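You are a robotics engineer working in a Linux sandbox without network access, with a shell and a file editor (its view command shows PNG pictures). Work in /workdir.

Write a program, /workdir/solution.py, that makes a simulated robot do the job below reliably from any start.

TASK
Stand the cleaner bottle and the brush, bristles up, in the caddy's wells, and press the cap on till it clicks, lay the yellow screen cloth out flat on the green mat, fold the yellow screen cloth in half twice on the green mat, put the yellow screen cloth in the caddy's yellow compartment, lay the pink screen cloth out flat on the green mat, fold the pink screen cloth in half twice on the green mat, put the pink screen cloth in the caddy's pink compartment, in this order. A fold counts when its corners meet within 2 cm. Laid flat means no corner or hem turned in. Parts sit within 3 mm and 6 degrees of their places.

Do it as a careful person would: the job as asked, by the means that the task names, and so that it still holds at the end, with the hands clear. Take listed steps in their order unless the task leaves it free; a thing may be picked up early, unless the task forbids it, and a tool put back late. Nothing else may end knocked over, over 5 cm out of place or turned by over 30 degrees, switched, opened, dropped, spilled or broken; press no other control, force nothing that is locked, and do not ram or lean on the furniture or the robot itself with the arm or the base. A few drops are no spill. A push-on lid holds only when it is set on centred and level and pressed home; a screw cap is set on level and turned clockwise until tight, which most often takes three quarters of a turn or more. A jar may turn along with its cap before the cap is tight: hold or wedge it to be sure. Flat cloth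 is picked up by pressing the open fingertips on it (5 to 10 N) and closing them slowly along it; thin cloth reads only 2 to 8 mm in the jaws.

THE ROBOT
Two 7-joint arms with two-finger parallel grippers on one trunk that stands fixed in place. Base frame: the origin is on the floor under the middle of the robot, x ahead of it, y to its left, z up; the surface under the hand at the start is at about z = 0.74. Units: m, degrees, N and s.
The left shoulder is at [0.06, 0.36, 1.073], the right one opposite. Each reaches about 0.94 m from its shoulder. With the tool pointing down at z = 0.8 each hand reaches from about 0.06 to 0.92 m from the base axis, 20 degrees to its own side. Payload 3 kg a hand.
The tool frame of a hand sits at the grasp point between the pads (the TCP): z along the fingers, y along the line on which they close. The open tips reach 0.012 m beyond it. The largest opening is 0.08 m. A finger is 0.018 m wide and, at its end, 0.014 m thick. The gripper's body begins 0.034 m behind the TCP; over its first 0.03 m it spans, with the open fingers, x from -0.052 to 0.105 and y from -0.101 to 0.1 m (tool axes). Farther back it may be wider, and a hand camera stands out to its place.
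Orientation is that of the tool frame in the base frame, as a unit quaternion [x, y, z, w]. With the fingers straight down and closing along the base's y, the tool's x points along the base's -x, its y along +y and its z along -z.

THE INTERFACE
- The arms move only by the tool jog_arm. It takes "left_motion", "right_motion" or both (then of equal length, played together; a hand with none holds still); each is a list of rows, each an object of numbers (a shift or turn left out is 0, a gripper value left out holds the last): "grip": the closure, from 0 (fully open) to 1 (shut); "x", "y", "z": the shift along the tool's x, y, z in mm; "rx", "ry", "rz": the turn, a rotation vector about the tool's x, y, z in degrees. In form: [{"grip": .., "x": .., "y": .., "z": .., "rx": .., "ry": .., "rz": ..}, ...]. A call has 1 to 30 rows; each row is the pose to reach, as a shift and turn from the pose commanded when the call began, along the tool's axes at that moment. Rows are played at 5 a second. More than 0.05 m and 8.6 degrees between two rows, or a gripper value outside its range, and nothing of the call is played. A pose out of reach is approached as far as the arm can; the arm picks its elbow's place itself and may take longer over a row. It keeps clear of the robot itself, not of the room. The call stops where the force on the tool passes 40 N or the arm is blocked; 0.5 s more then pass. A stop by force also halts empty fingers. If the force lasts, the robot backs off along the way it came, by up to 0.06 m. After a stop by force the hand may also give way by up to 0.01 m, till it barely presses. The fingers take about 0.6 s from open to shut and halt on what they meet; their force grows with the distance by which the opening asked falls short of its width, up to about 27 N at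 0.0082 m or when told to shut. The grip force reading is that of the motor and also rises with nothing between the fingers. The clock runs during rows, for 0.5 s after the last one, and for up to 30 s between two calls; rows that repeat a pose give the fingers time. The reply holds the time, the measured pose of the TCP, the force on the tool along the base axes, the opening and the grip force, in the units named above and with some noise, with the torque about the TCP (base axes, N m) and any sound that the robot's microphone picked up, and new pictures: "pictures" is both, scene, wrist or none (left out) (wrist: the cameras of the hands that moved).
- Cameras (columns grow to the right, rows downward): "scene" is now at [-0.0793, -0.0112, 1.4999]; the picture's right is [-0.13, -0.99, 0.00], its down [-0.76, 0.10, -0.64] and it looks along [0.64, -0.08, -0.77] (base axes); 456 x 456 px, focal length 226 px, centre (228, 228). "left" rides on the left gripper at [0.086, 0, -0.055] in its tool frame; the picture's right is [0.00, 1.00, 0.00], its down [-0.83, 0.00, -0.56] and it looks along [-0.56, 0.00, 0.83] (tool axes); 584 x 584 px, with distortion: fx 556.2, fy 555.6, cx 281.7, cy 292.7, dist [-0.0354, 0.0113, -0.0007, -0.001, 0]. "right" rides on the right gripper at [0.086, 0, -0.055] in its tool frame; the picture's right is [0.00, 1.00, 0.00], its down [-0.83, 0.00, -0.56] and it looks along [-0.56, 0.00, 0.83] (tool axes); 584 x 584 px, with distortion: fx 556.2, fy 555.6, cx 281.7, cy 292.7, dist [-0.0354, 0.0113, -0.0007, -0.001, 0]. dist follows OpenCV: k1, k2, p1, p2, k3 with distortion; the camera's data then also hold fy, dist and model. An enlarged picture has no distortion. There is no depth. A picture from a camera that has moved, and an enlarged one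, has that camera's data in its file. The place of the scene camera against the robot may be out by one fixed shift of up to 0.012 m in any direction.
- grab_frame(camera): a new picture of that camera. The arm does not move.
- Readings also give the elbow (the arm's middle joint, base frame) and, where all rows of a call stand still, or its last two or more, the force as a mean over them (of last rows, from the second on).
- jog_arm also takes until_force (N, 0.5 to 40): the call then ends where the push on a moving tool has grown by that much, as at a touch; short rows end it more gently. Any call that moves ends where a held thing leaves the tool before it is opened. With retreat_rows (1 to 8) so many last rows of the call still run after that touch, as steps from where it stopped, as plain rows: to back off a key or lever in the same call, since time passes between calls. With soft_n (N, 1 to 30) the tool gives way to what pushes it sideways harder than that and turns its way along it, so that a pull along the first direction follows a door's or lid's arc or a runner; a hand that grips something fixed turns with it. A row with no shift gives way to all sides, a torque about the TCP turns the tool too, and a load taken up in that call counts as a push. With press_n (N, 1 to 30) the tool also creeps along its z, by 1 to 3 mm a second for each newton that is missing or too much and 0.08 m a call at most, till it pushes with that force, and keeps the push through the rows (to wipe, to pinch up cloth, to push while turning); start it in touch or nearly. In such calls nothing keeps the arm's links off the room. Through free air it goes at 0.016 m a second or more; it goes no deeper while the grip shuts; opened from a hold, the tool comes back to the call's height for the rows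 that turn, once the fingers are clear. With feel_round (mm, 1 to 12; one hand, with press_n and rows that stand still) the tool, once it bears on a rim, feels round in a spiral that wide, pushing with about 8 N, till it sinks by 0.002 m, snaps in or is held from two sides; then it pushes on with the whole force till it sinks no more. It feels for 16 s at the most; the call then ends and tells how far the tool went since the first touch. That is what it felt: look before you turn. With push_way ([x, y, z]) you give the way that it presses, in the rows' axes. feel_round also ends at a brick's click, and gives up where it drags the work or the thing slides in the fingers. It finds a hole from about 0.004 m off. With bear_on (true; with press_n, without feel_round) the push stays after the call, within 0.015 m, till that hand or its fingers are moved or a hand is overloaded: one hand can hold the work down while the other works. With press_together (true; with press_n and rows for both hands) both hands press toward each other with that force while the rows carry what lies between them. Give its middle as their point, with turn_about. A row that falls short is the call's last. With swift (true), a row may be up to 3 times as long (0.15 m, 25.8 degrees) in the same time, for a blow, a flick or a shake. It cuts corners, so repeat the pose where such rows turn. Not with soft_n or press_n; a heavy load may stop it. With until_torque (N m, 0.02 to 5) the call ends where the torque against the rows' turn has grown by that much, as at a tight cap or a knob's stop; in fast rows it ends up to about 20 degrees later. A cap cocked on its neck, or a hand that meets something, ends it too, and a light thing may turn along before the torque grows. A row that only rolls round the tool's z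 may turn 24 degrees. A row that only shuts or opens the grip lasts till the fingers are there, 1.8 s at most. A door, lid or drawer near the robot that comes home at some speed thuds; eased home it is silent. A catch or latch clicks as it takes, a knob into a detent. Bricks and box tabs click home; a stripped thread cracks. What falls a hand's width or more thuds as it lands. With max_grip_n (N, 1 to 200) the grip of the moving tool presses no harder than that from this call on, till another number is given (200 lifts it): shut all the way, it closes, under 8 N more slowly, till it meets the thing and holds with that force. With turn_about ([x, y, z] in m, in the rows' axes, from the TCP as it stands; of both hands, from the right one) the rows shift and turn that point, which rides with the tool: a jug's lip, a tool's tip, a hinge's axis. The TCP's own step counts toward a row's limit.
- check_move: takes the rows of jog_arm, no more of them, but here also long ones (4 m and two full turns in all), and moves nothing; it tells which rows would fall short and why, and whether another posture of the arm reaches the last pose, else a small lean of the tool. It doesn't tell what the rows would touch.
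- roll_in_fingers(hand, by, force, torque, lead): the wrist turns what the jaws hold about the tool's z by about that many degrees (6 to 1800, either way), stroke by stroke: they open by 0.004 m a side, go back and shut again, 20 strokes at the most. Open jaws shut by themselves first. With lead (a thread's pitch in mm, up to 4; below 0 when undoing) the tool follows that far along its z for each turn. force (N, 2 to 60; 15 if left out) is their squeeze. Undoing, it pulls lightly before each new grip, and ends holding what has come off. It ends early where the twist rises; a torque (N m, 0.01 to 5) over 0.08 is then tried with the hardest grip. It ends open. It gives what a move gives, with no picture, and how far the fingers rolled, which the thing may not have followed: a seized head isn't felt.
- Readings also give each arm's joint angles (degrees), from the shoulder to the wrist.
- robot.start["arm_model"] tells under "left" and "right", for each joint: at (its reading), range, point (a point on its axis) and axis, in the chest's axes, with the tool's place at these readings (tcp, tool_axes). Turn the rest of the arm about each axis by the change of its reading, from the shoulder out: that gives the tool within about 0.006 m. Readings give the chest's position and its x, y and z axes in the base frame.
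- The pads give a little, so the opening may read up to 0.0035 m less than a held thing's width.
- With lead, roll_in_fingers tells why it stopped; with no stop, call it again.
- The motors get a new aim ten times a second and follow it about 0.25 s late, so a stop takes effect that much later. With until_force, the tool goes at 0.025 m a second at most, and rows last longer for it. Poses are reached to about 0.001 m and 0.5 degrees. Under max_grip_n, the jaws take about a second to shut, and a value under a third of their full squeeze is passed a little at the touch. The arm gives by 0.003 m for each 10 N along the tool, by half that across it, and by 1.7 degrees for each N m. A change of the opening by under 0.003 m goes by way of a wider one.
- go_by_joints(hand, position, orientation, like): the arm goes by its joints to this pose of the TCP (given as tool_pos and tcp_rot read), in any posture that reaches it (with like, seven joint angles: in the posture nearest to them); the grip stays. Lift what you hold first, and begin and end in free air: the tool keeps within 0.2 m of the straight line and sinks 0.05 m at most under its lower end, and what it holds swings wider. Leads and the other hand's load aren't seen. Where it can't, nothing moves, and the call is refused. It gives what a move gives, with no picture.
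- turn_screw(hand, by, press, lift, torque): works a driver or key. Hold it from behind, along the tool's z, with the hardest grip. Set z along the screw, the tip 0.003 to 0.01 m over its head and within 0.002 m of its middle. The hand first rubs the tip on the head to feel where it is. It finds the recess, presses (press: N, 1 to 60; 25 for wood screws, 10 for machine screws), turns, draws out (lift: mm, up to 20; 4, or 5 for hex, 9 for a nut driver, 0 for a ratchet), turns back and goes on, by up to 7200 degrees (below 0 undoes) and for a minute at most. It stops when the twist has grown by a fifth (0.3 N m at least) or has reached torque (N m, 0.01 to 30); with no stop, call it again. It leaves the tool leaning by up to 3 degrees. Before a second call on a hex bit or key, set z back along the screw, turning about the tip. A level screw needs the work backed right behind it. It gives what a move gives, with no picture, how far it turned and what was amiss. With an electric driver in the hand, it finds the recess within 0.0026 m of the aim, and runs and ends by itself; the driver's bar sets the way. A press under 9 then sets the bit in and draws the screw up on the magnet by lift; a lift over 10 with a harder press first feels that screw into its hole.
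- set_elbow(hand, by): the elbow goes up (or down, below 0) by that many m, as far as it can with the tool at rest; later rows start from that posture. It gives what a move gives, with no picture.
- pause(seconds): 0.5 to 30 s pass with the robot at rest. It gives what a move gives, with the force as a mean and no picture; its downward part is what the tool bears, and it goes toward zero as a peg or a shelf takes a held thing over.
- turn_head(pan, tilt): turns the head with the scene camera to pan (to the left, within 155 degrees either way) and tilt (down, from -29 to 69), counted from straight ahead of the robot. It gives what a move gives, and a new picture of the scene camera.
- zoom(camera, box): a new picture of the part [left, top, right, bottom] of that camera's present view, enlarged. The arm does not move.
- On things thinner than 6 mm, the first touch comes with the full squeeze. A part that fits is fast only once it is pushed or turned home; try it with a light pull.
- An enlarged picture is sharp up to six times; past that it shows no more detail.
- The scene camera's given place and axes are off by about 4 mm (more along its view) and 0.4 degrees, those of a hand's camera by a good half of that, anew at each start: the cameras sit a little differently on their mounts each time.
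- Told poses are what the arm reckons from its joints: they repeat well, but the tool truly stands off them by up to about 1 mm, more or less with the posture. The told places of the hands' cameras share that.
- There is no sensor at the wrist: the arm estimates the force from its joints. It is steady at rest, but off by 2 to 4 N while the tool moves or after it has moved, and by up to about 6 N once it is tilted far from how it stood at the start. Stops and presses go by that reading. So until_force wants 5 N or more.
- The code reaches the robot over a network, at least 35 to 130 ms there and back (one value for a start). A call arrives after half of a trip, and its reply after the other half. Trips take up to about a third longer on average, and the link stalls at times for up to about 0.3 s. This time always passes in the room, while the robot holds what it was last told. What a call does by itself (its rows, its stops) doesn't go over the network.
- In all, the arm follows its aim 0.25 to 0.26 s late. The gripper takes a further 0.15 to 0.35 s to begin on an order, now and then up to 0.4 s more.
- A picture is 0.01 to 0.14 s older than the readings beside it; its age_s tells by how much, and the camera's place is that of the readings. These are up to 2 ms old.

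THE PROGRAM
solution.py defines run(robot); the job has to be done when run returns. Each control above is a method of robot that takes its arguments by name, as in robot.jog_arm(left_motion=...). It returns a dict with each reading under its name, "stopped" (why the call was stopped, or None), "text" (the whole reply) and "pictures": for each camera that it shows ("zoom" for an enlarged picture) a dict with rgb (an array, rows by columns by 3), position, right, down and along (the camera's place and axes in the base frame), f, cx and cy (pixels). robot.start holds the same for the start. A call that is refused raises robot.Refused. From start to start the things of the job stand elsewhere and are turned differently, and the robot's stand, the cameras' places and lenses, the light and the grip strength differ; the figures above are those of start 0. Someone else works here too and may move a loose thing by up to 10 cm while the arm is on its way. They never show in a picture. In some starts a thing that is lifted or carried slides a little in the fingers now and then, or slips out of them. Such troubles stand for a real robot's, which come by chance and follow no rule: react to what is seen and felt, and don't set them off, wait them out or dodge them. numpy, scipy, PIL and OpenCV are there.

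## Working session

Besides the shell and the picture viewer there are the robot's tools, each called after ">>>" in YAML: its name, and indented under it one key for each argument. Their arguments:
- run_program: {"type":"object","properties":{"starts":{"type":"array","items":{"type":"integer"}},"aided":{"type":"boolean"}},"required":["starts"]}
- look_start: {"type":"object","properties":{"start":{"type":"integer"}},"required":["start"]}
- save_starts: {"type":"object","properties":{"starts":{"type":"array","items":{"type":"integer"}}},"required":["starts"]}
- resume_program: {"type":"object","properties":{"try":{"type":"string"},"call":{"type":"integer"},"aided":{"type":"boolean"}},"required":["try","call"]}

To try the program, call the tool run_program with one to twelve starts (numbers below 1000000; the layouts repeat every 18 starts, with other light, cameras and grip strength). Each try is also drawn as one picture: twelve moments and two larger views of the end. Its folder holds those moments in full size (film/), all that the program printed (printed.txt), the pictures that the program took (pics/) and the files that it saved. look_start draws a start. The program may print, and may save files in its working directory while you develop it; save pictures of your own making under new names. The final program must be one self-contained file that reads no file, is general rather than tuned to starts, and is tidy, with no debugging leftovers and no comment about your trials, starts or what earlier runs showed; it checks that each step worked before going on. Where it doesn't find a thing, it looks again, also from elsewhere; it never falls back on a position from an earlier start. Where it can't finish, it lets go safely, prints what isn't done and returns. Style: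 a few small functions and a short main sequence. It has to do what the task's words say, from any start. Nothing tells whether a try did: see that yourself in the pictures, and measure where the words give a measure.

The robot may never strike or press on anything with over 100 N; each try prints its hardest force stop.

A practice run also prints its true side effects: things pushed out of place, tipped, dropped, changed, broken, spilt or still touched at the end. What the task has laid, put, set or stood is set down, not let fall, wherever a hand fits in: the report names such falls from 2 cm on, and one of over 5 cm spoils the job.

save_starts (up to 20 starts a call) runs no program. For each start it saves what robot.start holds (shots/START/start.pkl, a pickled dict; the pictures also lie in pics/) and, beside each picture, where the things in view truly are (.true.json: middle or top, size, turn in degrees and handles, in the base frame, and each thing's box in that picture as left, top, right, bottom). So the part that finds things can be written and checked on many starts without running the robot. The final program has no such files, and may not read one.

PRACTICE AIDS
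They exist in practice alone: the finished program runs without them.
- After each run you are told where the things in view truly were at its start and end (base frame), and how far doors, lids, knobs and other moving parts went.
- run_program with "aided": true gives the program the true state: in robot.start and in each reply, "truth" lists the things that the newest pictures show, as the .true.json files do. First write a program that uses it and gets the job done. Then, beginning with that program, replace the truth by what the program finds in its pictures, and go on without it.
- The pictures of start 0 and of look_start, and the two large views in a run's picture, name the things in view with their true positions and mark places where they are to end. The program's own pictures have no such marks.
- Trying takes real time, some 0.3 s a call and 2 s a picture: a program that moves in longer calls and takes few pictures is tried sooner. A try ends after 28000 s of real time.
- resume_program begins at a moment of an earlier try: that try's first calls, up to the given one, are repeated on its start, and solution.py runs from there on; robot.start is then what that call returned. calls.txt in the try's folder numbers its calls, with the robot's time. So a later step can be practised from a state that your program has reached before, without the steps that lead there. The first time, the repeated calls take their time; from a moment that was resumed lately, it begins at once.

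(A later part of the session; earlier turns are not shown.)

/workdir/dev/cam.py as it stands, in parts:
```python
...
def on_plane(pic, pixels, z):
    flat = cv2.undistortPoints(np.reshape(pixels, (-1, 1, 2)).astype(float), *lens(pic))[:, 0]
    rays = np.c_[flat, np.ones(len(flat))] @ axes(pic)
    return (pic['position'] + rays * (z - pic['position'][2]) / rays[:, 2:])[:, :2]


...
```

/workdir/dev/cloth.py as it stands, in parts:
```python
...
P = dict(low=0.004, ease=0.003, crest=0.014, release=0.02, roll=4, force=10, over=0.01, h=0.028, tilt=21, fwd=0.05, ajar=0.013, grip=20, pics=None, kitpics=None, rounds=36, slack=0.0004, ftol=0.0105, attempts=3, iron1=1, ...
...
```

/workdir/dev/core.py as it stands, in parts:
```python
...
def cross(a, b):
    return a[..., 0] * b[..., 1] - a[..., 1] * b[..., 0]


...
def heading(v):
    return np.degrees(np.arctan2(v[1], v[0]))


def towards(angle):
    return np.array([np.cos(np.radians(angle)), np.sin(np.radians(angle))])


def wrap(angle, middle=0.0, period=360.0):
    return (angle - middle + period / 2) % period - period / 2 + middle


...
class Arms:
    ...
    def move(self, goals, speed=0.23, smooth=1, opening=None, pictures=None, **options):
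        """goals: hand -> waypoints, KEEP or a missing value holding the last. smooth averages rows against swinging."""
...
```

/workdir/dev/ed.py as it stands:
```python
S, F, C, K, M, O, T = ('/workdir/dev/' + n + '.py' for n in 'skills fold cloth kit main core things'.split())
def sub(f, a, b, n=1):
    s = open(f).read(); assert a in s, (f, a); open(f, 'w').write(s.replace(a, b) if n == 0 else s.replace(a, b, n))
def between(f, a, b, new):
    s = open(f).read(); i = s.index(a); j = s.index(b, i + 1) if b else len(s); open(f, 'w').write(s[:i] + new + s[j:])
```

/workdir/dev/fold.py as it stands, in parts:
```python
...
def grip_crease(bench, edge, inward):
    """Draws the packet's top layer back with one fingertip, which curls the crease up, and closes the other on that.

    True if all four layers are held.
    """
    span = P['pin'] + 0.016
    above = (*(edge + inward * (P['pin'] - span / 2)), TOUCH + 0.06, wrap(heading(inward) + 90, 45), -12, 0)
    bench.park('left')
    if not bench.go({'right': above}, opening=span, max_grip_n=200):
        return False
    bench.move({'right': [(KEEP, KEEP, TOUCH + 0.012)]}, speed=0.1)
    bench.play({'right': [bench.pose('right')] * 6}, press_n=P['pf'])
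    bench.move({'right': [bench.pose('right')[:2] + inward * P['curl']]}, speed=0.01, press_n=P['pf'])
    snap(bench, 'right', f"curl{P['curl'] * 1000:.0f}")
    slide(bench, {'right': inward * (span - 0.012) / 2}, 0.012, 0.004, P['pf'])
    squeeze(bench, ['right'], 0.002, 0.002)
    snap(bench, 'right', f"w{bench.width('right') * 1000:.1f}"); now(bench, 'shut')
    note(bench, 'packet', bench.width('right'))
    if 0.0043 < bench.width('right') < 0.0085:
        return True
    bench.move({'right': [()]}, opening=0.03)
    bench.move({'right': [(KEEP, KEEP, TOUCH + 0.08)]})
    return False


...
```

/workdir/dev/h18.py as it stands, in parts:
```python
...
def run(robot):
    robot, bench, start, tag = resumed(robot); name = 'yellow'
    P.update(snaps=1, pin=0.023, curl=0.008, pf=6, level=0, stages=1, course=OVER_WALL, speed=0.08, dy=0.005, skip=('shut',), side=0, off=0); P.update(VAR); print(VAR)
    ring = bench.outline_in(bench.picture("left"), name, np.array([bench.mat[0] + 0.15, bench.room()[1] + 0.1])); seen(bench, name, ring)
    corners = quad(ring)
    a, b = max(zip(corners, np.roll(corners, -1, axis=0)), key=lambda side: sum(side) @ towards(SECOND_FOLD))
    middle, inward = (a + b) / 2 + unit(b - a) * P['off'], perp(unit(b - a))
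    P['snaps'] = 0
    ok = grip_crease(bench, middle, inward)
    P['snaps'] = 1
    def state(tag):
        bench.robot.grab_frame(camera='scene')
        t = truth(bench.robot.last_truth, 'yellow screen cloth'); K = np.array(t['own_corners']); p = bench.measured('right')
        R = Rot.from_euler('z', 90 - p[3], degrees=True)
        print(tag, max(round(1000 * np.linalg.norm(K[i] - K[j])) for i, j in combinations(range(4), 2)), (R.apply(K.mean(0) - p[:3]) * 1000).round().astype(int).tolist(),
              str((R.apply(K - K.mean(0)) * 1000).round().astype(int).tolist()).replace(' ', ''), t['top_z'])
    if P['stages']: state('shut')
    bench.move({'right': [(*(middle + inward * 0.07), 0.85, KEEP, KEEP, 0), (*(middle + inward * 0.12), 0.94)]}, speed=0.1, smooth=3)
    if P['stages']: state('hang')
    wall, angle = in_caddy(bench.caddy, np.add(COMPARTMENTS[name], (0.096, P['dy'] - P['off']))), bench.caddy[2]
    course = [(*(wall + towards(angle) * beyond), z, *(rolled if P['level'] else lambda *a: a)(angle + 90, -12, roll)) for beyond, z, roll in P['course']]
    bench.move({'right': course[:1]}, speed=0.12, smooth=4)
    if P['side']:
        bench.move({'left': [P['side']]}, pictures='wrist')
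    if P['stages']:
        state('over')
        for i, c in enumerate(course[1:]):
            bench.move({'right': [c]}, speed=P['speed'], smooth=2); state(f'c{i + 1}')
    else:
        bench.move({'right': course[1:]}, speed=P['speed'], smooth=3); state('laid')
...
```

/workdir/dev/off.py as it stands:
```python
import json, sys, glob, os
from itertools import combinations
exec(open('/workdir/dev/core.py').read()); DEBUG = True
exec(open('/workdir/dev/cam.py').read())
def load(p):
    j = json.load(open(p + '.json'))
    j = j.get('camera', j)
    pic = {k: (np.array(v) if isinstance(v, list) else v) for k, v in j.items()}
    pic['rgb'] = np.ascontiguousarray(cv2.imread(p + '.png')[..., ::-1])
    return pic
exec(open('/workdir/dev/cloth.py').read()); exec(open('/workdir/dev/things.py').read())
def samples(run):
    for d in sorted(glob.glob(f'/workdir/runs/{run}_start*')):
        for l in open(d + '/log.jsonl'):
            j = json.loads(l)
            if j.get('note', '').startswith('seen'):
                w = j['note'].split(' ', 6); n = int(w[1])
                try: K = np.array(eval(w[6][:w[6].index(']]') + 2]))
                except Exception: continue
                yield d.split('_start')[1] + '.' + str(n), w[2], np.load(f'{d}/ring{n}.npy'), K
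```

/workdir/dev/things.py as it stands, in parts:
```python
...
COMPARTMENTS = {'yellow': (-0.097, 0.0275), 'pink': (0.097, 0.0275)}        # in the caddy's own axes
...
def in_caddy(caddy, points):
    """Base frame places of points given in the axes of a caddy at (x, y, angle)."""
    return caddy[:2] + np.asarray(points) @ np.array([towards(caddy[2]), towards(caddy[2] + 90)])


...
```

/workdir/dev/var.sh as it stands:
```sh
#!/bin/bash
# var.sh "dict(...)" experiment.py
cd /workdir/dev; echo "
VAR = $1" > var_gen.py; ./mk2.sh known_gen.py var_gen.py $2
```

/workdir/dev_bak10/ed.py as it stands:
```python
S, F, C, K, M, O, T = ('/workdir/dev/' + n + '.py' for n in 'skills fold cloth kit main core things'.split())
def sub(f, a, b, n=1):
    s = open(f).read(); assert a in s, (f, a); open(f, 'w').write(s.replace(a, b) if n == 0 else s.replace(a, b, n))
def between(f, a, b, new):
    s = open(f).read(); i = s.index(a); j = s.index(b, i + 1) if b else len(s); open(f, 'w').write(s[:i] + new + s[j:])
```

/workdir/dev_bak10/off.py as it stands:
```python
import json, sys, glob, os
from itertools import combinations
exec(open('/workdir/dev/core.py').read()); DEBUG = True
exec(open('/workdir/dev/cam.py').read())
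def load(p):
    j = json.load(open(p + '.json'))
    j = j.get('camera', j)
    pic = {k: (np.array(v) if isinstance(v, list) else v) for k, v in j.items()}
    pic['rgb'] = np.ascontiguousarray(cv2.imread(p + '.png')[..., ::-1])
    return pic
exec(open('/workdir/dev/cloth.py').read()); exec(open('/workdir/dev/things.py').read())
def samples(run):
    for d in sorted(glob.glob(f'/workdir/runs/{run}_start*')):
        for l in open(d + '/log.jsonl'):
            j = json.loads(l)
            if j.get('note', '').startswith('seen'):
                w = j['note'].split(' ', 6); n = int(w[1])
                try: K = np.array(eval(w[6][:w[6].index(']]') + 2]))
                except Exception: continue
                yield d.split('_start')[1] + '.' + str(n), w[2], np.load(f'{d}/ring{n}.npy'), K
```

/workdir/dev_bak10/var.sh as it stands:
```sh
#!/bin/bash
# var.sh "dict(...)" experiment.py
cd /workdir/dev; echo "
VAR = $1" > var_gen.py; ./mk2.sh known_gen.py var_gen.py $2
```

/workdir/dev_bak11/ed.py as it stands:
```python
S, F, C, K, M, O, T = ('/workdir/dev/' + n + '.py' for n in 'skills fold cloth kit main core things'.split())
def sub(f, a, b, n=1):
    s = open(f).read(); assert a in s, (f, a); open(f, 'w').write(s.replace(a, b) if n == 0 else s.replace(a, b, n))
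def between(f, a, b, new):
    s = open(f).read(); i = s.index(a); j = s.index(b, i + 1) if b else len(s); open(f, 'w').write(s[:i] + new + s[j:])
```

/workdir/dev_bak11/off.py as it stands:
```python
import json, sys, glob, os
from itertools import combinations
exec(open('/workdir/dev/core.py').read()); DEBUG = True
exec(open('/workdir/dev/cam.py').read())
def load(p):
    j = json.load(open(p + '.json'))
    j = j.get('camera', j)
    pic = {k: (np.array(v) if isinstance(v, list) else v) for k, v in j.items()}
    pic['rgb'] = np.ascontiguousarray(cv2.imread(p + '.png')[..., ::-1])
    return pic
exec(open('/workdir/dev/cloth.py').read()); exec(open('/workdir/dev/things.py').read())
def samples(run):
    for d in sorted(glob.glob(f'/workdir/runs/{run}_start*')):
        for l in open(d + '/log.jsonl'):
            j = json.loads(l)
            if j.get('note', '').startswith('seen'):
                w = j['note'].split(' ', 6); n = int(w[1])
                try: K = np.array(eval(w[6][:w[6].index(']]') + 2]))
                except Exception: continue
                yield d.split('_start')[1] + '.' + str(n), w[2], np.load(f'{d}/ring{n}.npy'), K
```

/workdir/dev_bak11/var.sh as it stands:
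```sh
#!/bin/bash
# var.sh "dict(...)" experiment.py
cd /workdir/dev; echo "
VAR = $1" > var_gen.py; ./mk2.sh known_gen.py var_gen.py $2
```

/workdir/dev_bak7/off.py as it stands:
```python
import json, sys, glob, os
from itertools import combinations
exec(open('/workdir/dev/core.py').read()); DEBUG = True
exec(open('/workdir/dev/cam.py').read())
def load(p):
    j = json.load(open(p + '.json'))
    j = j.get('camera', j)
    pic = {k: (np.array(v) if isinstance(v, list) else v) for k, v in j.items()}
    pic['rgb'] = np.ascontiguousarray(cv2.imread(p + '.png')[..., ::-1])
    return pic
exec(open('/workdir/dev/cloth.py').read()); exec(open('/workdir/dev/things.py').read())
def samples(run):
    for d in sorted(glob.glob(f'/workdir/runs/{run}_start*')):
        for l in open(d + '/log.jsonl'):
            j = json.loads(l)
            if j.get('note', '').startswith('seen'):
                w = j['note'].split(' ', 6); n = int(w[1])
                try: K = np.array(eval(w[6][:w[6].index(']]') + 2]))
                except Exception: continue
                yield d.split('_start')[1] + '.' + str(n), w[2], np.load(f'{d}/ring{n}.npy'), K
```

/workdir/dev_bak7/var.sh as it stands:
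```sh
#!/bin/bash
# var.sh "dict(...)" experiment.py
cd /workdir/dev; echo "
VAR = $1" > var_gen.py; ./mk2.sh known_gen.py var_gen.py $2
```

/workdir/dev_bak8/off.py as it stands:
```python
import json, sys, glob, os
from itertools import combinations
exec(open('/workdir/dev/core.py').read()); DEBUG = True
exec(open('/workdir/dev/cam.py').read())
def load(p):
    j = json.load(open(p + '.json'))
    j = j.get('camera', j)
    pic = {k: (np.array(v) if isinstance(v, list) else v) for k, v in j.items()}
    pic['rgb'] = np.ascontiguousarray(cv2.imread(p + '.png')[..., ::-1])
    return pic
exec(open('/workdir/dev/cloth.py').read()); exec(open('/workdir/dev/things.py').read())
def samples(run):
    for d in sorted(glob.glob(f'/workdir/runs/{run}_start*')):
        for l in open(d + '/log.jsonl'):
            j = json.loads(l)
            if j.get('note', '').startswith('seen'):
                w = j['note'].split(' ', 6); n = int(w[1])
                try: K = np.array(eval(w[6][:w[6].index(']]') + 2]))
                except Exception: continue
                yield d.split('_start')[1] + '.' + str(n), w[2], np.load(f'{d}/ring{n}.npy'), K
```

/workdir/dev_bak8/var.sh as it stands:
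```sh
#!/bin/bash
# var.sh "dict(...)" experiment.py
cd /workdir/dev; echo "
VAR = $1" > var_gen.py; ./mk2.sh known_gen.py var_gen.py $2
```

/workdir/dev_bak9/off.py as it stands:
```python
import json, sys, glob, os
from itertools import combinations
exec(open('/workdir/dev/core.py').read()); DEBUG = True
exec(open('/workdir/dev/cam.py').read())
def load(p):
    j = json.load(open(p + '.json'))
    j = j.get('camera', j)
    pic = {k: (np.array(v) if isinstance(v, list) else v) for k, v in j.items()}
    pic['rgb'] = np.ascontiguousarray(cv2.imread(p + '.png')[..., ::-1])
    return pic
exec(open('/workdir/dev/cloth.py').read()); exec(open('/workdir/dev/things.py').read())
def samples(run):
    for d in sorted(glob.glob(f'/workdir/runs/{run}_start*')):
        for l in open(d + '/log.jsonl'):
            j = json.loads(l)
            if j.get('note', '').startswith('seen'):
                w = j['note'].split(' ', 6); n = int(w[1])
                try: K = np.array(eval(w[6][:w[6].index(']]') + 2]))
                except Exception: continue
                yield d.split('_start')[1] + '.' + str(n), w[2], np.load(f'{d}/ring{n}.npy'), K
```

View /workdir/view/a.png

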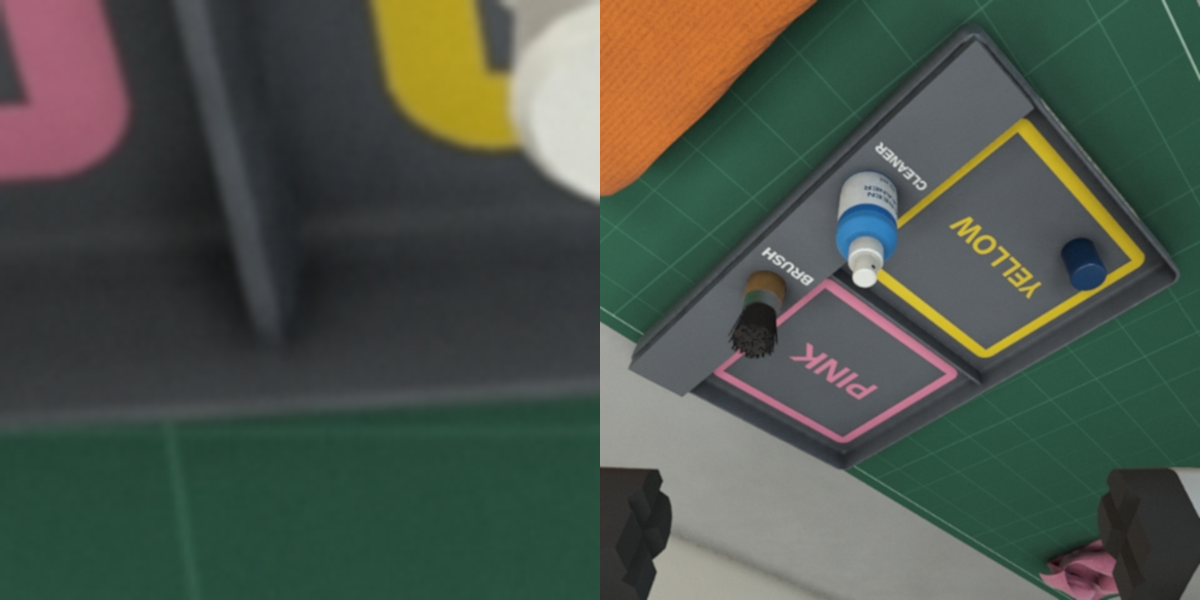

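```bash
cd /workdir; python3 - <<'E'
exec(open('dev/off.py').read())
p=load('runs/075_start98/pics/010_right'); q=load('runs/075_start98/pics/037_right'); r=load('runs/075_start98/pics/020_right')
def ray(pic,px):
    a=on_plane(pic,np.array(px,float),0.744)[0]; d=np.r_[a,0.744]-pic['position']; return pic['position'],d/np.linalg.norm(d)
def tri(*rs):
    A=sum(np.eye(3)-np.outer(d,d) for o,d in rs); b=sum((np.eye(3)-np.outer(d,d))@o for o,d in rs); x=np.linalg.solve(A,b)
    return x.round(4),[round(np.linalg.norm(np.cross(x-o,d)),4) for o,d in rs]
k=584/600
print('divider',tri(ray(p,(205,427)),ray(q,((980-600)*k,381*k)),ray(r,(291,423))))
print('corner yellow near-left',tri(ray(q,((1178-600)*k,277*k)),ray(r,(1088-584,414))))
print('corner pink far-left',tri(ray(q,((846-600)*k,468*k)),ray(r,(670-584,441))))
print('block far',tri(ray(q,((683-600)*k,395*k)),ray(r,(611-584,248))))
o=on_plane(p,np.array([206,408.]),0.744)[0]
for px in ((205,427),(205,441)):
    c,d=ray(p,px); t=(o[1]-c[1])/d[1]; print((c+t*d).round(4))
E
python3 - <<'E'
import json
L=[json.loads(l) for l in open('/workdir/runs/075_start98/log.jsonl')]
for d in L:
    for t in d.get('reply',{}).get('truth',[]):
        if 'caddy' in t['name']: print(t)
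    if d.get('reply',{}).get('truth'): break
E
```

```text
divider (array([ 0.691 , -0.206 ,  0.7548]), [np.float64(0.0008), np.float64(0.0008), np.float64(0.0)])
corner yellow near-left (array([ 0.4978, -0.2253,  0.7669]), [np.float64(0.0001), np.float64(0.0001)])
corner pink far-left (array([ 0.885 , -0.1845,  0.7589]), [np.float64(0.0019), np.float64(0.0019)])
block far (array([ 0.8978, -0.3859,  0.7736]), [np.float64(0.0002), np.float64(0.0002)])
[ 0.6907 -0.2075  0.7573]
[ 0.6897 -0.2075  0.7665]
{'name': 'cleaning caddy', 'centre': [0.7, -0.334, 0.758], 'size': [0.255, 0.39, 0.036], 'yaw': -85.0, 'tilt': 0, 'foot_top_z': [0.74, 0.776]}
{'name': "caddy's yellow compartment", 'top': [0.602, -0.316, 0.744], 'size': [0.192, 0.188], 'yaw': -85.0}
{'name': "caddy's pink compartment", 'top': [0.795, -0.299, 0.744], 'size': [0.192, 0.188], 'yaw': -85.0}
```

```bash
cd /workdir; python3 - <<'E'
exec(open('/workdir/dev/ed.py').read())
H='/workdir/dev/h18.py'
sub(H,"side=0, off=0)","side=0, off=0, mode='div', dz=0.8)")
sub(H,"    bench.move({'right': course[:1]}, speed=0.12, smooth=4)","""    att = rolled if P['level'] else lambda *a: a
    if P['mode'] == 'far':
        wall = in_caddy(bench.caddy, np.add(COMPARTMENTS['pink'], (0.096, P['dy'] - P['off'])))
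        C = list(P['course'][:4]) + [(-0.14, P['dz'] + 0.005, -8)] + [(b - 0.194, min(z, P['dz']), r) for b, z, r in P['course'][4:]]
        course = [(*(wall + towards(angle) * beyond), z, *att(angle + 90, -12, roll)) for beyond, z, roll in C]
    if P['mode'] == 'near':
        wall = in_caddy(bench.caddy, np.add(COMPARTMENTS['yellow'], (-0.096, P['dy'] - P['off'])))
        course = [(*(wall - towards(angle) * beyond), z, *att(angle + 90, -12, -roll * P.get('rs', 0))) for beyond, z, roll in P['course']]
    bench.move({'right': course[:1]}, speed=0.12, smooth=4)""")
sub(H,"    P['snaps'] = 0\n","    P['snaps'] = 0; P['gy'] = 135 if P['mode'] == 'near' else 45\n")
sub(F,"wrap(heading(inward) + 90, 45), -12, 0)","wrap(heading(inward) + 90, P.get('gy', 45), 180 if P.get('gy') == 135 else 360), -12, 0)")
E
bash dev/var.sh "dict(stages=0, mode='far', level=1)" h18.py
```

```text
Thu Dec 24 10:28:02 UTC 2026
```

>>> resume_program:
  try: "075_start96"
  call: 130
  aided: true

```text
start 96: the program ran to its end; ended at 367 s after 16 calls; force stops 0; side effects: none; picture: runs/078_start96/film.png
truly, at the start (base frame, m): cleaning caddy middle [0.636, -0.284, 0.758], turned -89.0 degrees; screen cleaner bottle middle [0.586, -0.285, 0.803], turned -89.0 degrees; dusting brush middle [0.685, -0.224, 0.791], turned -89.0 degrees; bottle cap middle [0.49, -0.222, 0.76], turned 91.0 degrees; yellow screen cloth middle [0.539, 0.308, 0.758], its own corners [[0.479, 0.238, 0.741], [0.527, 0.314, 0.741], [0.584, 0.408, 0.741], [0.621, 0.335, 0.753]], 21% lying open; green mat top [0.657, -0.125, 0.74], turned -90.0 degrees; caddy's yellow compartment top [0.538, -0.259, 0.744], turned -89.0 degrees; pink screen cloth middle [0.82, 0.344, 0.759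], its own corners [[0.737, 0.296, 0.775], [0.736, 0.402, 0.741], [0.779, 0.455, 0.768], [0.886, 0.268, 0.752]], 30% lying open; caddy's pink compartment top [0.732, -0.256, 0.744], turned -89.0 degrees; orange t-shirt middle [0.62, -0.597, 0.793], its own corners (two of the hem, then the upper outer ends) [[0.741, -0.576, 0.795], [0.737, -0.641, 0.79], [0.65, -0.668, 0.791], [0.655, -0.525, 0.793]], the middle of its top edge [0.746, -0.597, 0.789], 28% lying open; folded orange t-shirt middle [0.63, -0.603, 0.771], turned -89.0 degrees
truly, at the end (base frame, m): cleaning caddy middle [0.638, -0.284, 0.758], turned -89.0 degrees; screen cleaner bottle middle [0.56, -0.384, 0.803], turned -91.0 degrees; dusting brush middle [0.669, -0.382, 0.791], turned -29.0 degrees; bottle cap middle [0.56, -0.384, 0.853], turned 28.0 degrees; yellow screen cloth middle [0.536, -0.252, 0.748], its own corners [[0.605, -0.323, 0.752], [0.608, -0.314, 0.745], [0.611, -0.315, 0.747], [0.614, -0.313, 0.747]], 27% lying open; green mat top [0.657, -0.125, 0.74], turned -90.0 degrees; caddy's yellow compartment top [0.54, -0.259, 0.744], turned -89.0 degrees; pink screen cloth middle [0.82, 0.344, 0.759], its own corners [[0.737, 0.296, 0.775], [0.736, 0.402, 0.741], [0.779, 0.455, 0.768], [0.886, 0.268, 0.752]], 30% lying open; caddy's pink compartment top [0.734, -0.256, 0.744], turned -89.0 degrees; orange t-shirt middle [0.62, -0.597, 0.793], its own corners (two of the hem, then the upper outer ends) [[0.741, -0.576, 0.795], [0.737, -0.641, 0.79], [0.65, -0.668, 0.791], [0.655, -0.525, 0.793]], the middle of its top edge [0.746, -0.597, 0.789], 28% lying open
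{'stages': 0, 'mode': 'far', 'level': 1}
laid 15 [131, -64, -17] [[-4,-7,4],[-1,2,-2],[1,1,0],[5,4,0]] 0.776
end 14 [132, -64, -151] [[-5,-7,4],[-1,2,-3],[2,1,-1],[5,3,-1]] 0.766
```

```bash
cd /workdir; bash dev/var.sh "dict(stages=0, mode='near', level=1)" h18.py
```

```text
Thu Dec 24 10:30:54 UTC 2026
```

>>> resume_program:
  try: "075_start96"
  call: 130
  aided: true

```text
start 96: the program ran to its end; ended at 360 s after 15 calls; force stops 0; side effects: none; picture: runs/079_start96/film.png
truly, at the start (base frame, m): cleaning caddy middle [0.636, -0.284, 0.758], turned -89.0 degrees; screen cleaner bottle middle [0.586, -0.285, 0.803], turned -89.0 degrees; dusting brush middle [0.685, -0.224, 0.791], turned -89.0 degrees; bottle cap middle [0.49, -0.222, 0.76], turned 91.0 degrees; yellow screen cloth middle [0.539, 0.308, 0.758], its own corners [[0.479, 0.238, 0.741], [0.527, 0.314, 0.741], [0.584, 0.408, 0.741], [0.621, 0.335, 0.753]], 21% lying open; green mat top [0.657, -0.125, 0.74], turned -90.0 degrees; caddy's yellow compartment top [0.538, -0.259, 0.744], turned -89.0 degrees; pink screen cloth middle [0.82, 0.344, 0.759], its own corners [[0.737, 0.296, 0.775], [0.736, 0.402, 0.741], [0.779, 0.455, 0.768], [0.886, 0.268, 0.752]], 30% lying open; caddy's pink compartment top [0.732, -0.256, 0.744], turned -89.0 degrees; orange t-shirt middle [0.62, -0.597, 0.793], its own corners (two of the hem, then the upper outer ends) [[0.741, -0.576, 0.795], [0.737, -0.641, 0.79], [0.65, -0.668, 0.791], [0.655, -0.525, 0.793]], the middle of its top edge [0.746, -0.597, 0.789], 28% lying open; folded orange t-shirt middle [0.63, -0.603, 0.771], turned -89.0 degrees
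truly, at the end (base frame, m): cleaning caddy middle [0.638, -0.284, 0.758], turned -89.0 degrees; screen cleaner bottle middle [0.56, -0.384, 0.803], turned -91.0 degrees; dusting brush middle [0.669, -0.382, 0.791], turned -29.0 degrees; bottle cap middle [0.56, -0.384, 0.853], turned 28.0 degrees; yellow screen cloth middle [0.539, -0.253, 0.748], its own corners [[0.465, -0.187, 0.752], [0.471, -0.188, 0.745], [0.464, -0.187, 0.747], [0.461, -0.192, 0.747]], 27% lying open; green mat top [0.657, -0.125, 0.74], turned -90.0 degrees; caddy's yellow compartment top [0.54, -0.259, 0.744], turned -89.0 degrees; pink screen cloth middle [0.82, 0.344, 0.759], its own corners [[0.737, 0.296, 0.775], [0.736, 0.402, 0.741], [0.779, 0.455, 0.768], [0.886, 0.268, 0.752]], 30% lying open; caddy's pink compartment top [0.734, -0.256, 0.744], turned -89.0 degrees; orange t-shirt middle [0.62, -0.597, 0.793], its own corners (two of the hem, then the upper outer ends) [[0.741, -0.576, 0.795], [0.737, -0.641, 0.79], [0.65, -0.668, 0.791], [0.655, -0.525, 0.793]], the middle of its top edge [0.746, -0.597, 0.789], 28% lying open
{'stages': 0, 'mode': 'near', 'level': 1}
laid 11 [-131, 68, -16] [[0,1,4],[6,0,-3],[-1,1,-1],[-4,-3,-1]] 0.769
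end 11 [-131, 66, -151] [[0,2,4],[6,0,-3],[-1,2,-1],[-4,-3,-1]] 0.762
```

>>> resume_program:
  try: "071_start95"
  call: 111
  aided: true

```text
start 95: the program ran to its end; ended at 293 s after 15 calls; force stops 0; side effects: none; picture: runs/080_start95/film.png
truly, at the start (base frame, m): cleaning caddy middle [0.726, -0.244, 0.758], turned -95.0 degrees; screen cleaner bottle middle [0.676, -0.24, 0.803], turned -95.0 degrees; dusting brush middle [0.781, -0.188, 0.791], turned -95.0 degrees; bottle cap middle [0.587, -0.167, 0.76], turned 85.0 degrees; yellow screen cloth middle [0.588, 0.358, 0.758], its own corners [[0.528, 0.289, 0.741], [0.577, 0.364, 0.741], [0.634, 0.458, 0.741], [0.671, 0.385, 0.753]], 21% lying open; green mat top [0.707, -0.075, 0.74], turned -90.0 degrees; caddy's yellow compartment top [0.631, -0.209, 0.744], turned -95.0 degrees; pink screen cloth middle [0.825, 0.354, 0.761], its own corners [[0.734, 0.305, 0.741], [0.769, 0.413, 0.742], [0.782, 0.454, 0.769], [0.898, 0.278, 0.767]], 27% lying open; caddy's pink compartment top [0.825, -0.225, 0.744], turned -95.0 degrees
truly, at the end (base frame, m): cleaning caddy middle [0.726, -0.244, 0.758], turned -95.0 degrees; screen cleaner bottle middle [0.638, -0.334, 0.803], turned -94.0 degrees; dusting brush middle [0.747, -0.343, 0.791], turned -45.0 degrees; bottle cap middle [0.638, -0.334, 0.853], turned 145.0 degrees; yellow screen cloth middle [0.634, -0.202, 0.749], its own corners [[0.564, -0.133, 0.747], [0.567, -0.133, 0.75], [0.578, -0.122, 0.745], [0.566, -0.132, 0.745]], 27% lying open; green mat top [0.707, -0.075, 0.74], turned -90.0 degrees; caddy's yellow compartment top [0.631, -0.209, 0.744], turned -95.0 degrees; pink screen cloth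 middle [0.812, 0.459, 0.763], its own corners [[0.815, 0.381, 0.754], [0.744, 0.471, 0.741], [0.77, 0.512, 0.742], [0.756, 0.423, 0.774]], 15% lying open; caddy's pink compartment top [0.825, -0.225, 0.744], turned -95.0 degrees; orange t-shirt middle [0.671, -0.546, 0.793], its own corners (two of the hem, then the upper outer ends) [[0.791, -0.526, 0.795], [0.787, -0.591, 0.79], [0.7, -0.617, 0.791], [0.705, -0.475, 0.793]], the middle of its top edge [0.796, -0.547, 0.789], 28% lying open
{'stages': 0, 'mode': 'near', 'level': 1}
laid 18 [-129, 68, -17] [[-5,-3,1],[-1,-3,3],[8,9,-2],[-3,-2,-2]] 0.773
end 18 [-128, 68, -152] [[-4,-3,0],[-1,-3,3],[9,9,-2],[-3,-2,-2]] 0.77
```

```bash
cd /workdir; bash dev/var.sh "dict(stages=0, mode='near', level=1, rs=1)" h18.py
```

```text
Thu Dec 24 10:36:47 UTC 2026
```

>>> resume_program:
  try: "071_start95"
  call: 111
  aided: true

```text
start 95: the program ran to its end; ended at 292 s after 15 calls; force stops 0; side effects: none; picture: runs/081_start95/film.png
truly, at the start (base frame, m): cleaning caddy middle [0.726, -0.244, 0.758], turned -95.0 degrees; screen cleaner bottle middle [0.676, -0.24, 0.803], turned -95.0 degrees; dusting brush middle [0.781, -0.188, 0.791], turned -95.0 degrees; bottle cap middle [0.587, -0.167, 0.76], turned 85.0 degrees; yellow screen cloth middle [0.588, 0.358, 0.758], its own corners [[0.528, 0.289, 0.741], [0.577, 0.364, 0.741], [0.634, 0.458, 0.741], [0.671, 0.385, 0.753]], 21% lying open; green mat top [0.707, -0.075, 0.74], turned -90.0 degrees; caddy's yellow compartment top [0.631, -0.209, 0.744], turned -95.0 degrees; pink screen cloth middle [0.825, 0.354, 0.761], its own corners [[0.734, 0.305, 0.741], [0.769, 0.413, 0.742], [0.782, 0.454, 0.769], [0.898,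 0.278, 0.767]], 27% lying open; caddy's pink compartment top [0.825, -0.225, 0.744], turned -95.0 degrees
truly, at the end (base frame, m): cleaning caddy middle [0.726, -0.244, 0.758], turned -95.0 degrees; screen cleaner bottle middle [0.638, -0.334, 0.803], turned -94.0 degrees; dusting brush middle [0.747, -0.343, 0.791], turned -45.0 degrees; bottle cap middle [0.638, -0.334, 0.853], turned 145.0 degrees; yellow screen cloth middle [0.634, -0.202, 0.75], its own corners [[0.565, -0.134, 0.749], [0.568, -0.135, 0.751], [0.576, -0.123, 0.745], [0.567, -0.13, 0.746]], 27% lying open; green mat top [0.707, -0.075, 0.74], turned -90.0 degrees; caddy's yellow compartment top [0.631, -0.209, 0.744], turned -95.0 degrees; pink screen cloth middle [0.812, 0.459, 0.763], its own corners [[0.815, 0.381, 0.754], [0.744, 0.471, 0.741], [0.77, 0.512, 0.742], [0.756, 0.423, 0.774]], 15% lying open; caddy's pink compartment top [0.825, -0.225, 0.744], turned -95.0 degrees; orange t-shirt middle [0.671, -0.546, 0.793], its own corners (two of the hem, then the upper outer ends) [[0.791, -0.526, 0.795], [0.787, -0.591, 0.79], [0.7, -0.617, 0.791], [0.705, -0.475, 0.793]], the middle of its top edge [0.796, -0.547, 0.789], 28% lying open
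{'stages': 0, 'mode': 'near', 'level': 1, 'rs': 1}
laid 16 [-129, 67, -16] [[-4,-4,1],[-1,-5,3],[6,8,-3],[-2,0,-2]] 0.771
end 16 [-129, 68, -152] [[-4,-4,1],[-1,-5,3],[6,8,-3],[-2,0,-2]] 0.765
```

```bash
cd /workdir; bash dev/var.sh "dict(stages=0, mode='far', level=1)" h18.py
```

```text
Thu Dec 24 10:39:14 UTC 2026
```

>>> resume_program:
  try: "071_start95"
  call: 111
  aided: true

```text
start 95: the program ran to its end; ended at 292 s after 15 calls; force stops 0; side effects: none; picture: runs/082_start95/film.png
truly, at the start (base frame, m): cleaning caddy middle [0.726, -0.244, 0.758], turned -95.0 degrees; screen cleaner bottle middle [0.676, -0.24, 0.803], turned -95.0 degrees; dusting brush middle [0.781, -0.188, 0.791], turned -95.0 degrees; bottle cap middle [0.587, -0.167, 0.76], turned 85.0 degrees; yellow screen cloth middle [0.588, 0.358, 0.758], its own corners [[0.528, 0.289, 0.741], [0.577, 0.364, 0.741], [0.634, 0.458, 0.741], [0.671, 0.385, 0.753]], 21% lying open; green mat top [0.707, -0.075, 0.74], turned -90.0 degrees; caddy's yellow compartment top [0.631, -0.209, 0.744], turned -95.0 degrees; pink screen cloth middle [0.825, 0.354, 0.761], its own corners [[0.734, 0.305, 0.741], [0.769, 0.413, 0.742], [0.782, 0.454, 0.769], [0.898, 0.278, 0.767]], 27% lying open; caddy's pink compartment top [0.825, -0.225, 0.744], turned -95.0 degrees
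truly, at the end (base frame, m): cleaning caddy middle [0.726, -0.244, 0.758], turned -95.0 degrees; screen cleaner bottle middle [0.638, -0.334, 0.803], turned -94.0 degrees; dusting brush middle [0.747, -0.343, 0.791], turned -45.0 degrees; bottle cap middle [0.638, -0.334, 0.853], turned 145.0 degrees; yellow screen cloth middle [0.748, -0.05, 0.754], its own corners [[0.682, -0.085, 0.748], [0.687, -0.084, 0.741], [0.672, -0.075, 0.741], [0.679, -0.08, 0.744]], 20% lying open; green mat top [0.707, -0.075, 0.74], turned -90.0 degrees; caddy's yellow compartment top [0.631, -0.209, 0.744], turned -95.0 degrees; pink screen cloth middle [0.812, 0.459, 0.763], its own corners [[0.815, 0.381, 0.754], [0.744, 0.471, 0.741], [0.77, 0.512, 0.742], [0.756, 0.423, 0.774]], 15% lying open; caddy's pink compartment top [0.825, -0.225, 0.744], turned -95.0 degrees; orange t-shirt middle [0.671, -0.546, 0.793], its own corners (two of the hem, then the upper outer ends) [[0.791, -0.526, 0.795], [0.787, -0.591, 0.79], [0.7, -0.617, 0.791], [0.705, -0.475, 0.793]], the middle of its top edge [0.796, -0.547, 0.789], 28% lying open
{'stages': 0, 'mode': 'far', 'level': 1}
laid 28 [3, -63, -148] [[8,2,-4],[11,6,7],[-13,-5,0],[-6,-3,-5]] 0.942
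end 17 [3, -65, -156] [[4,2,4],[3,7,-3],[-6,-8,-3],[-1,-1,0]] 0.786
```

```bash
cd /workdir; python3 - <<'E'
import json,re
for l in open('runs/082_start95/log.jsonl'):
    d=json.loads(l)
    if 'reply' in d and d['call']=='jog_arm' and d['n']>6:
        r=d['reply']; m=re.search(r'[^\n]*(short|reach|limit)[^\n]*',r['text'])
        print(d['n'],r['right_tool_pos'],r['right_joint angles'],d['args'].get('right_motion',[0])[0],m.group(0)[:200] if m else '')
E
```

```text
7 [0.6708, 0.0882, 0.7612] [31.0, 62.0, 4.8, 68.3, 9.9, 48.8, 90.3] 5 
8 [0.5878, 0.0442, 0.9409] [30.3, 27.3, 5.4, 101.0, 11.8, 50.6, 91.3] 13 
9 [0.7423, -0.0753, 0.9404] [24.8, 66.2, 1.7, 30.6, -10.4, 100.0, 26.3] 23 right hand out of reach, approached as far as the arm can: row 11 (row 11: the arm is stretched; short by 0.02 m and 7.0 degrees)
10 [0.7459, -0.0788, 0.9394] [24.7, 67.4, 1.4, 28.7, -10.9, 100.4, 24.3] 30 right hand out of reach, approached as far as the arm can: row 2 (row 2: the arm is stretched; short by 0.011 m and 4.0 degrees)
12 [0.7459, -0.0788, 0.9394] [24.8, 67.4, 1.4, 28.7, -10.9, 100.4, 24.3] 1 
13 [0.7449, -0.0792, 0.8999] [24.0, 64.7, 2.4, 39.3, -11.7, 92.7, 25.8] 1 
15 [0.7257, -0.2574, 1.1234] [8.5, 26.5, 10.1, 75.3, -29.3, 87.6, -68.5] 15 
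```

```bash
cd /workdir; python3 - <<'E'
exec(open('/workdir/dev/ed.py').read())
H='/workdir/dev/h18.py'
sub(H,"(-0.096, P['dy'] - P['off'])","(-0.096, P['dy'] - 0.005 + P['off'])")
E
bash dev/var.sh "dict(stages=0, mode='near', level=1, rs=1, off=0.025)" h18.py
```

```text
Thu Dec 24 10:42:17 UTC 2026
```

>>> resume_program:
  try: "071_start95"
  call: 111
  aided: true

```text
start 95: the program ran to its end; ended at 293 s after 15 calls; force stops 0; side effects: none; picture: runs/083_start95/film.png
truly, at the start (base frame, m): cleaning caddy middle [0.726, -0.244, 0.758], turned -95.0 degrees; screen cleaner bottle middle [0.676, -0.24, 0.803], turned -95.0 degrees; dusting brush middle [0.781, -0.188, 0.791], turned -95.0 degrees; bottle cap middle [0.587, -0.167, 0.76], turned 85.0 degrees; yellow screen cloth middle [0.588, 0.358, 0.758], its own corners [[0.528, 0.289, 0.741], [0.577, 0.364, 0.741], [0.634, 0.458, 0.741], [0.671, 0.385, 0.753]], 21% lying open; green mat top [0.707, -0.075, 0.74], turned -90.0 degrees; caddy's yellow compartment top [0.631, -0.209, 0.744], turned -95.0 degrees; pink screen cloth middle [0.825, 0.354, 0.761], its own corners [[0.734, 0.305, 0.741], [0.769, 0.413, 0.742], [0.782, 0.454, 0.769], [0.898, 0.278, 0.767]], 27% lying open; caddy's pink compartment top [0.825, -0.225, 0.744], turned -95.0 degrees
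truly, at the end (base frame, m): cleaning caddy middle [0.726, -0.244, 0.758], turned -95.0 degrees; screen cleaner bottle middle [0.638, -0.334, 0.803], turned -94.0 degrees; dusting brush middle [0.747, -0.343, 0.791], turned -45.0 degrees; bottle cap middle [0.638, -0.334, 0.853], turned 145.0 degrees; yellow screen cloth middle [0.634, -0.2, 0.751], its own corners [[0.57, -0.128, 0.749], [0.573, -0.13, 0.75], [0.579, -0.122, 0.745], [0.571, -0.127, 0.746]], 26% lying open; green mat top [0.707, -0.075, 0.74], turned -90.0 degrees; caddy's yellow compartment top [0.631, -0.209, 0.744], turned -95.0 degrees; pink screen cloth middle [0.812, 0.459, 0.763], its own corners [[0.815, 0.381, 0.754], [0.744, 0.471, 0.741], [0.77, 0.512, 0.742], [0.756, 0.423, 0.774]], 15% lying open; caddy's pink compartment top [0.825, -0.225, 0.744], turned -95.0 degrees; orange t-shirt middle [0.671, -0.546, 0.793], its own corners (two of the hem, then the upper outer ends) [[0.791, -0.526, 0.795], [0.787, -0.591, 0.79], [0.7, -0.617, 0.791], [0.705, -0.475, 0.793]], the middle of its top edge [0.796, -0.547, 0.789], 28% lying open
{'stages': 0, 'mode': 'near', 'level': 1, 'rs': 1, 'off': 0.025}
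laid 12 [-124, 52, -18] [[-3,-2,1],[1,-3,2],[5,5,-3],[-2,0,-2]] 0.774
end 12 [-124, 52, -153] [[-3,-2,1],[0,-3,2],[5,5,-3],[-2,0,-2]] 0.77
```

>>> resume_program:
  try: "075_start96"
  call: 130
  aided: true

```text
start 96: the program ran to its end; ended at 362 s after 15 calls; force stops 0; side effects: none; picture: runs/084_start96/film.png
truly, at the start (base frame, m): cleaning caddy middle [0.636, -0.284, 0.758], turned -89.0 degrees; screen cleaner bottle middle [0.586, -0.285, 0.803], turned -89.0 degrees; dusting brush middle [0.685, -0.224, 0.791], turned -89.0 degrees; bottle cap middle [0.49, -0.222, 0.76], turned 91.0 degrees; yellow screen cloth middle [0.539, 0.308, 0.758], its own corners [[0.479, 0.238, 0.741], [0.527, 0.314, 0.741], [0.584, 0.408, 0.741], [0.621, 0.335, 0.753]], 21% lying open; green mat top [0.657, -0.125, 0.74], turned -90.0 degrees; caddy's yellow compartment top [0.538, -0.259, 0.744], turned -89.0 degrees; pink screen cloth middle [0.82, 0.344, 0.759], its own corners [[0.737, 0.296, 0.775], [0.736, 0.402, 0.741], [0.779, 0.455, 0.768], [0.886, 0.268, 0.752]], 30% lying open; caddy's pink compartment top [0.732, -0.256, 0.744], turned -89.0 degrees; orange t-shirt middle [0.62, -0.597, 0.793], its own corners (two of the hem, then the upper outer ends) [[0.741, -0.576, 0.795], [0.737, -0.641, 0.79], [0.65, -0.668, 0.791], [0.655, -0.525, 0.793]], the middle of its top edge [0.746, -0.597, 0.789], 28% lying open; folded orange t-shirt middle [0.63, -0.603, 0.771], turned -89.0 degrees
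truly, at the end (base frame, m): cleaning caddy middle [0.638, -0.284, 0.758], turned -89.0 degrees; screen cleaner bottle middle [0.56, -0.384, 0.803], turned -91.0 degrees; dusting brush middle [0.669, -0.382, 0.791], turned -29.0 degrees; bottle cap middle [0.56, -0.384, 0.853], turned 28.0 degrees; yellow screen cloth middle [0.536, -0.254, 0.748], its own corners [[0.468, -0.182, 0.752], [0.471, -0.185, 0.745], [0.467, -0.182, 0.747], [0.464, -0.187, 0.747]], 27% lying open; green mat top [0.657, -0.125, 0.74], turned -90.0 degrees; caddy's yellow compartment top [0.54, -0.259, 0.744], turned -89.0 degrees; pink screen cloth middle [0.82, 0.344, 0.759], its own corners [[0.737, 0.296, 0.775], [0.736, 0.402, 0.741], [0.779, 0.455, 0.768], [0.886, 0.268, 0.752]], 30% lying open; caddy's pink compartment top [0.734, -0.256, 0.744], turned -89.0 degrees; orange t-shirt middle [0.62, -0.597, 0.793], its own corners (two of the hem, then the upper outer ends) [[0.741, -0.576, 0.795], [0.737, -0.641, 0.79], [0.65, -0.668, 0.791], [0.655, -0.525, 0.793]], the middle of its top edge [0.746, -0.597, 0.789], 28% lying open
{'stages': 0, 'mode': 'near', 'level': 1, 'rs': 1, 'off': 0.025}
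laid 9 [-127, 52, -16] [[0,3,4],[4,-1,-3],[-1,2,-1],[-3,-3,-1]] 0.77
end 8 [-127, 52, -152] [[1,2,4],[3,-1,-3],[0,2,-1],[-4,-3,-1]] 0.762
```

```bash
cd /workdir; python3 - <<'E'
from PIL import Image
import glob
im=Image.new('RGB',(1168,420))
for k,r in enumerate(['083_start95','084_start96']):
    im.paste(Image.open(sorted(glob.glob(f'/workdir/runs/{r}/pics/*right.png'))[-1]).convert('RGB').crop((0,80,584,500)),(584*k,0))
im.save('/workdir/view/a.png')
E
bash dev/var.sh "dict(stages=0, mode='near', level=1, rs=1, off=0.037)" h18.py
```

```text
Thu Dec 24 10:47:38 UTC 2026
```

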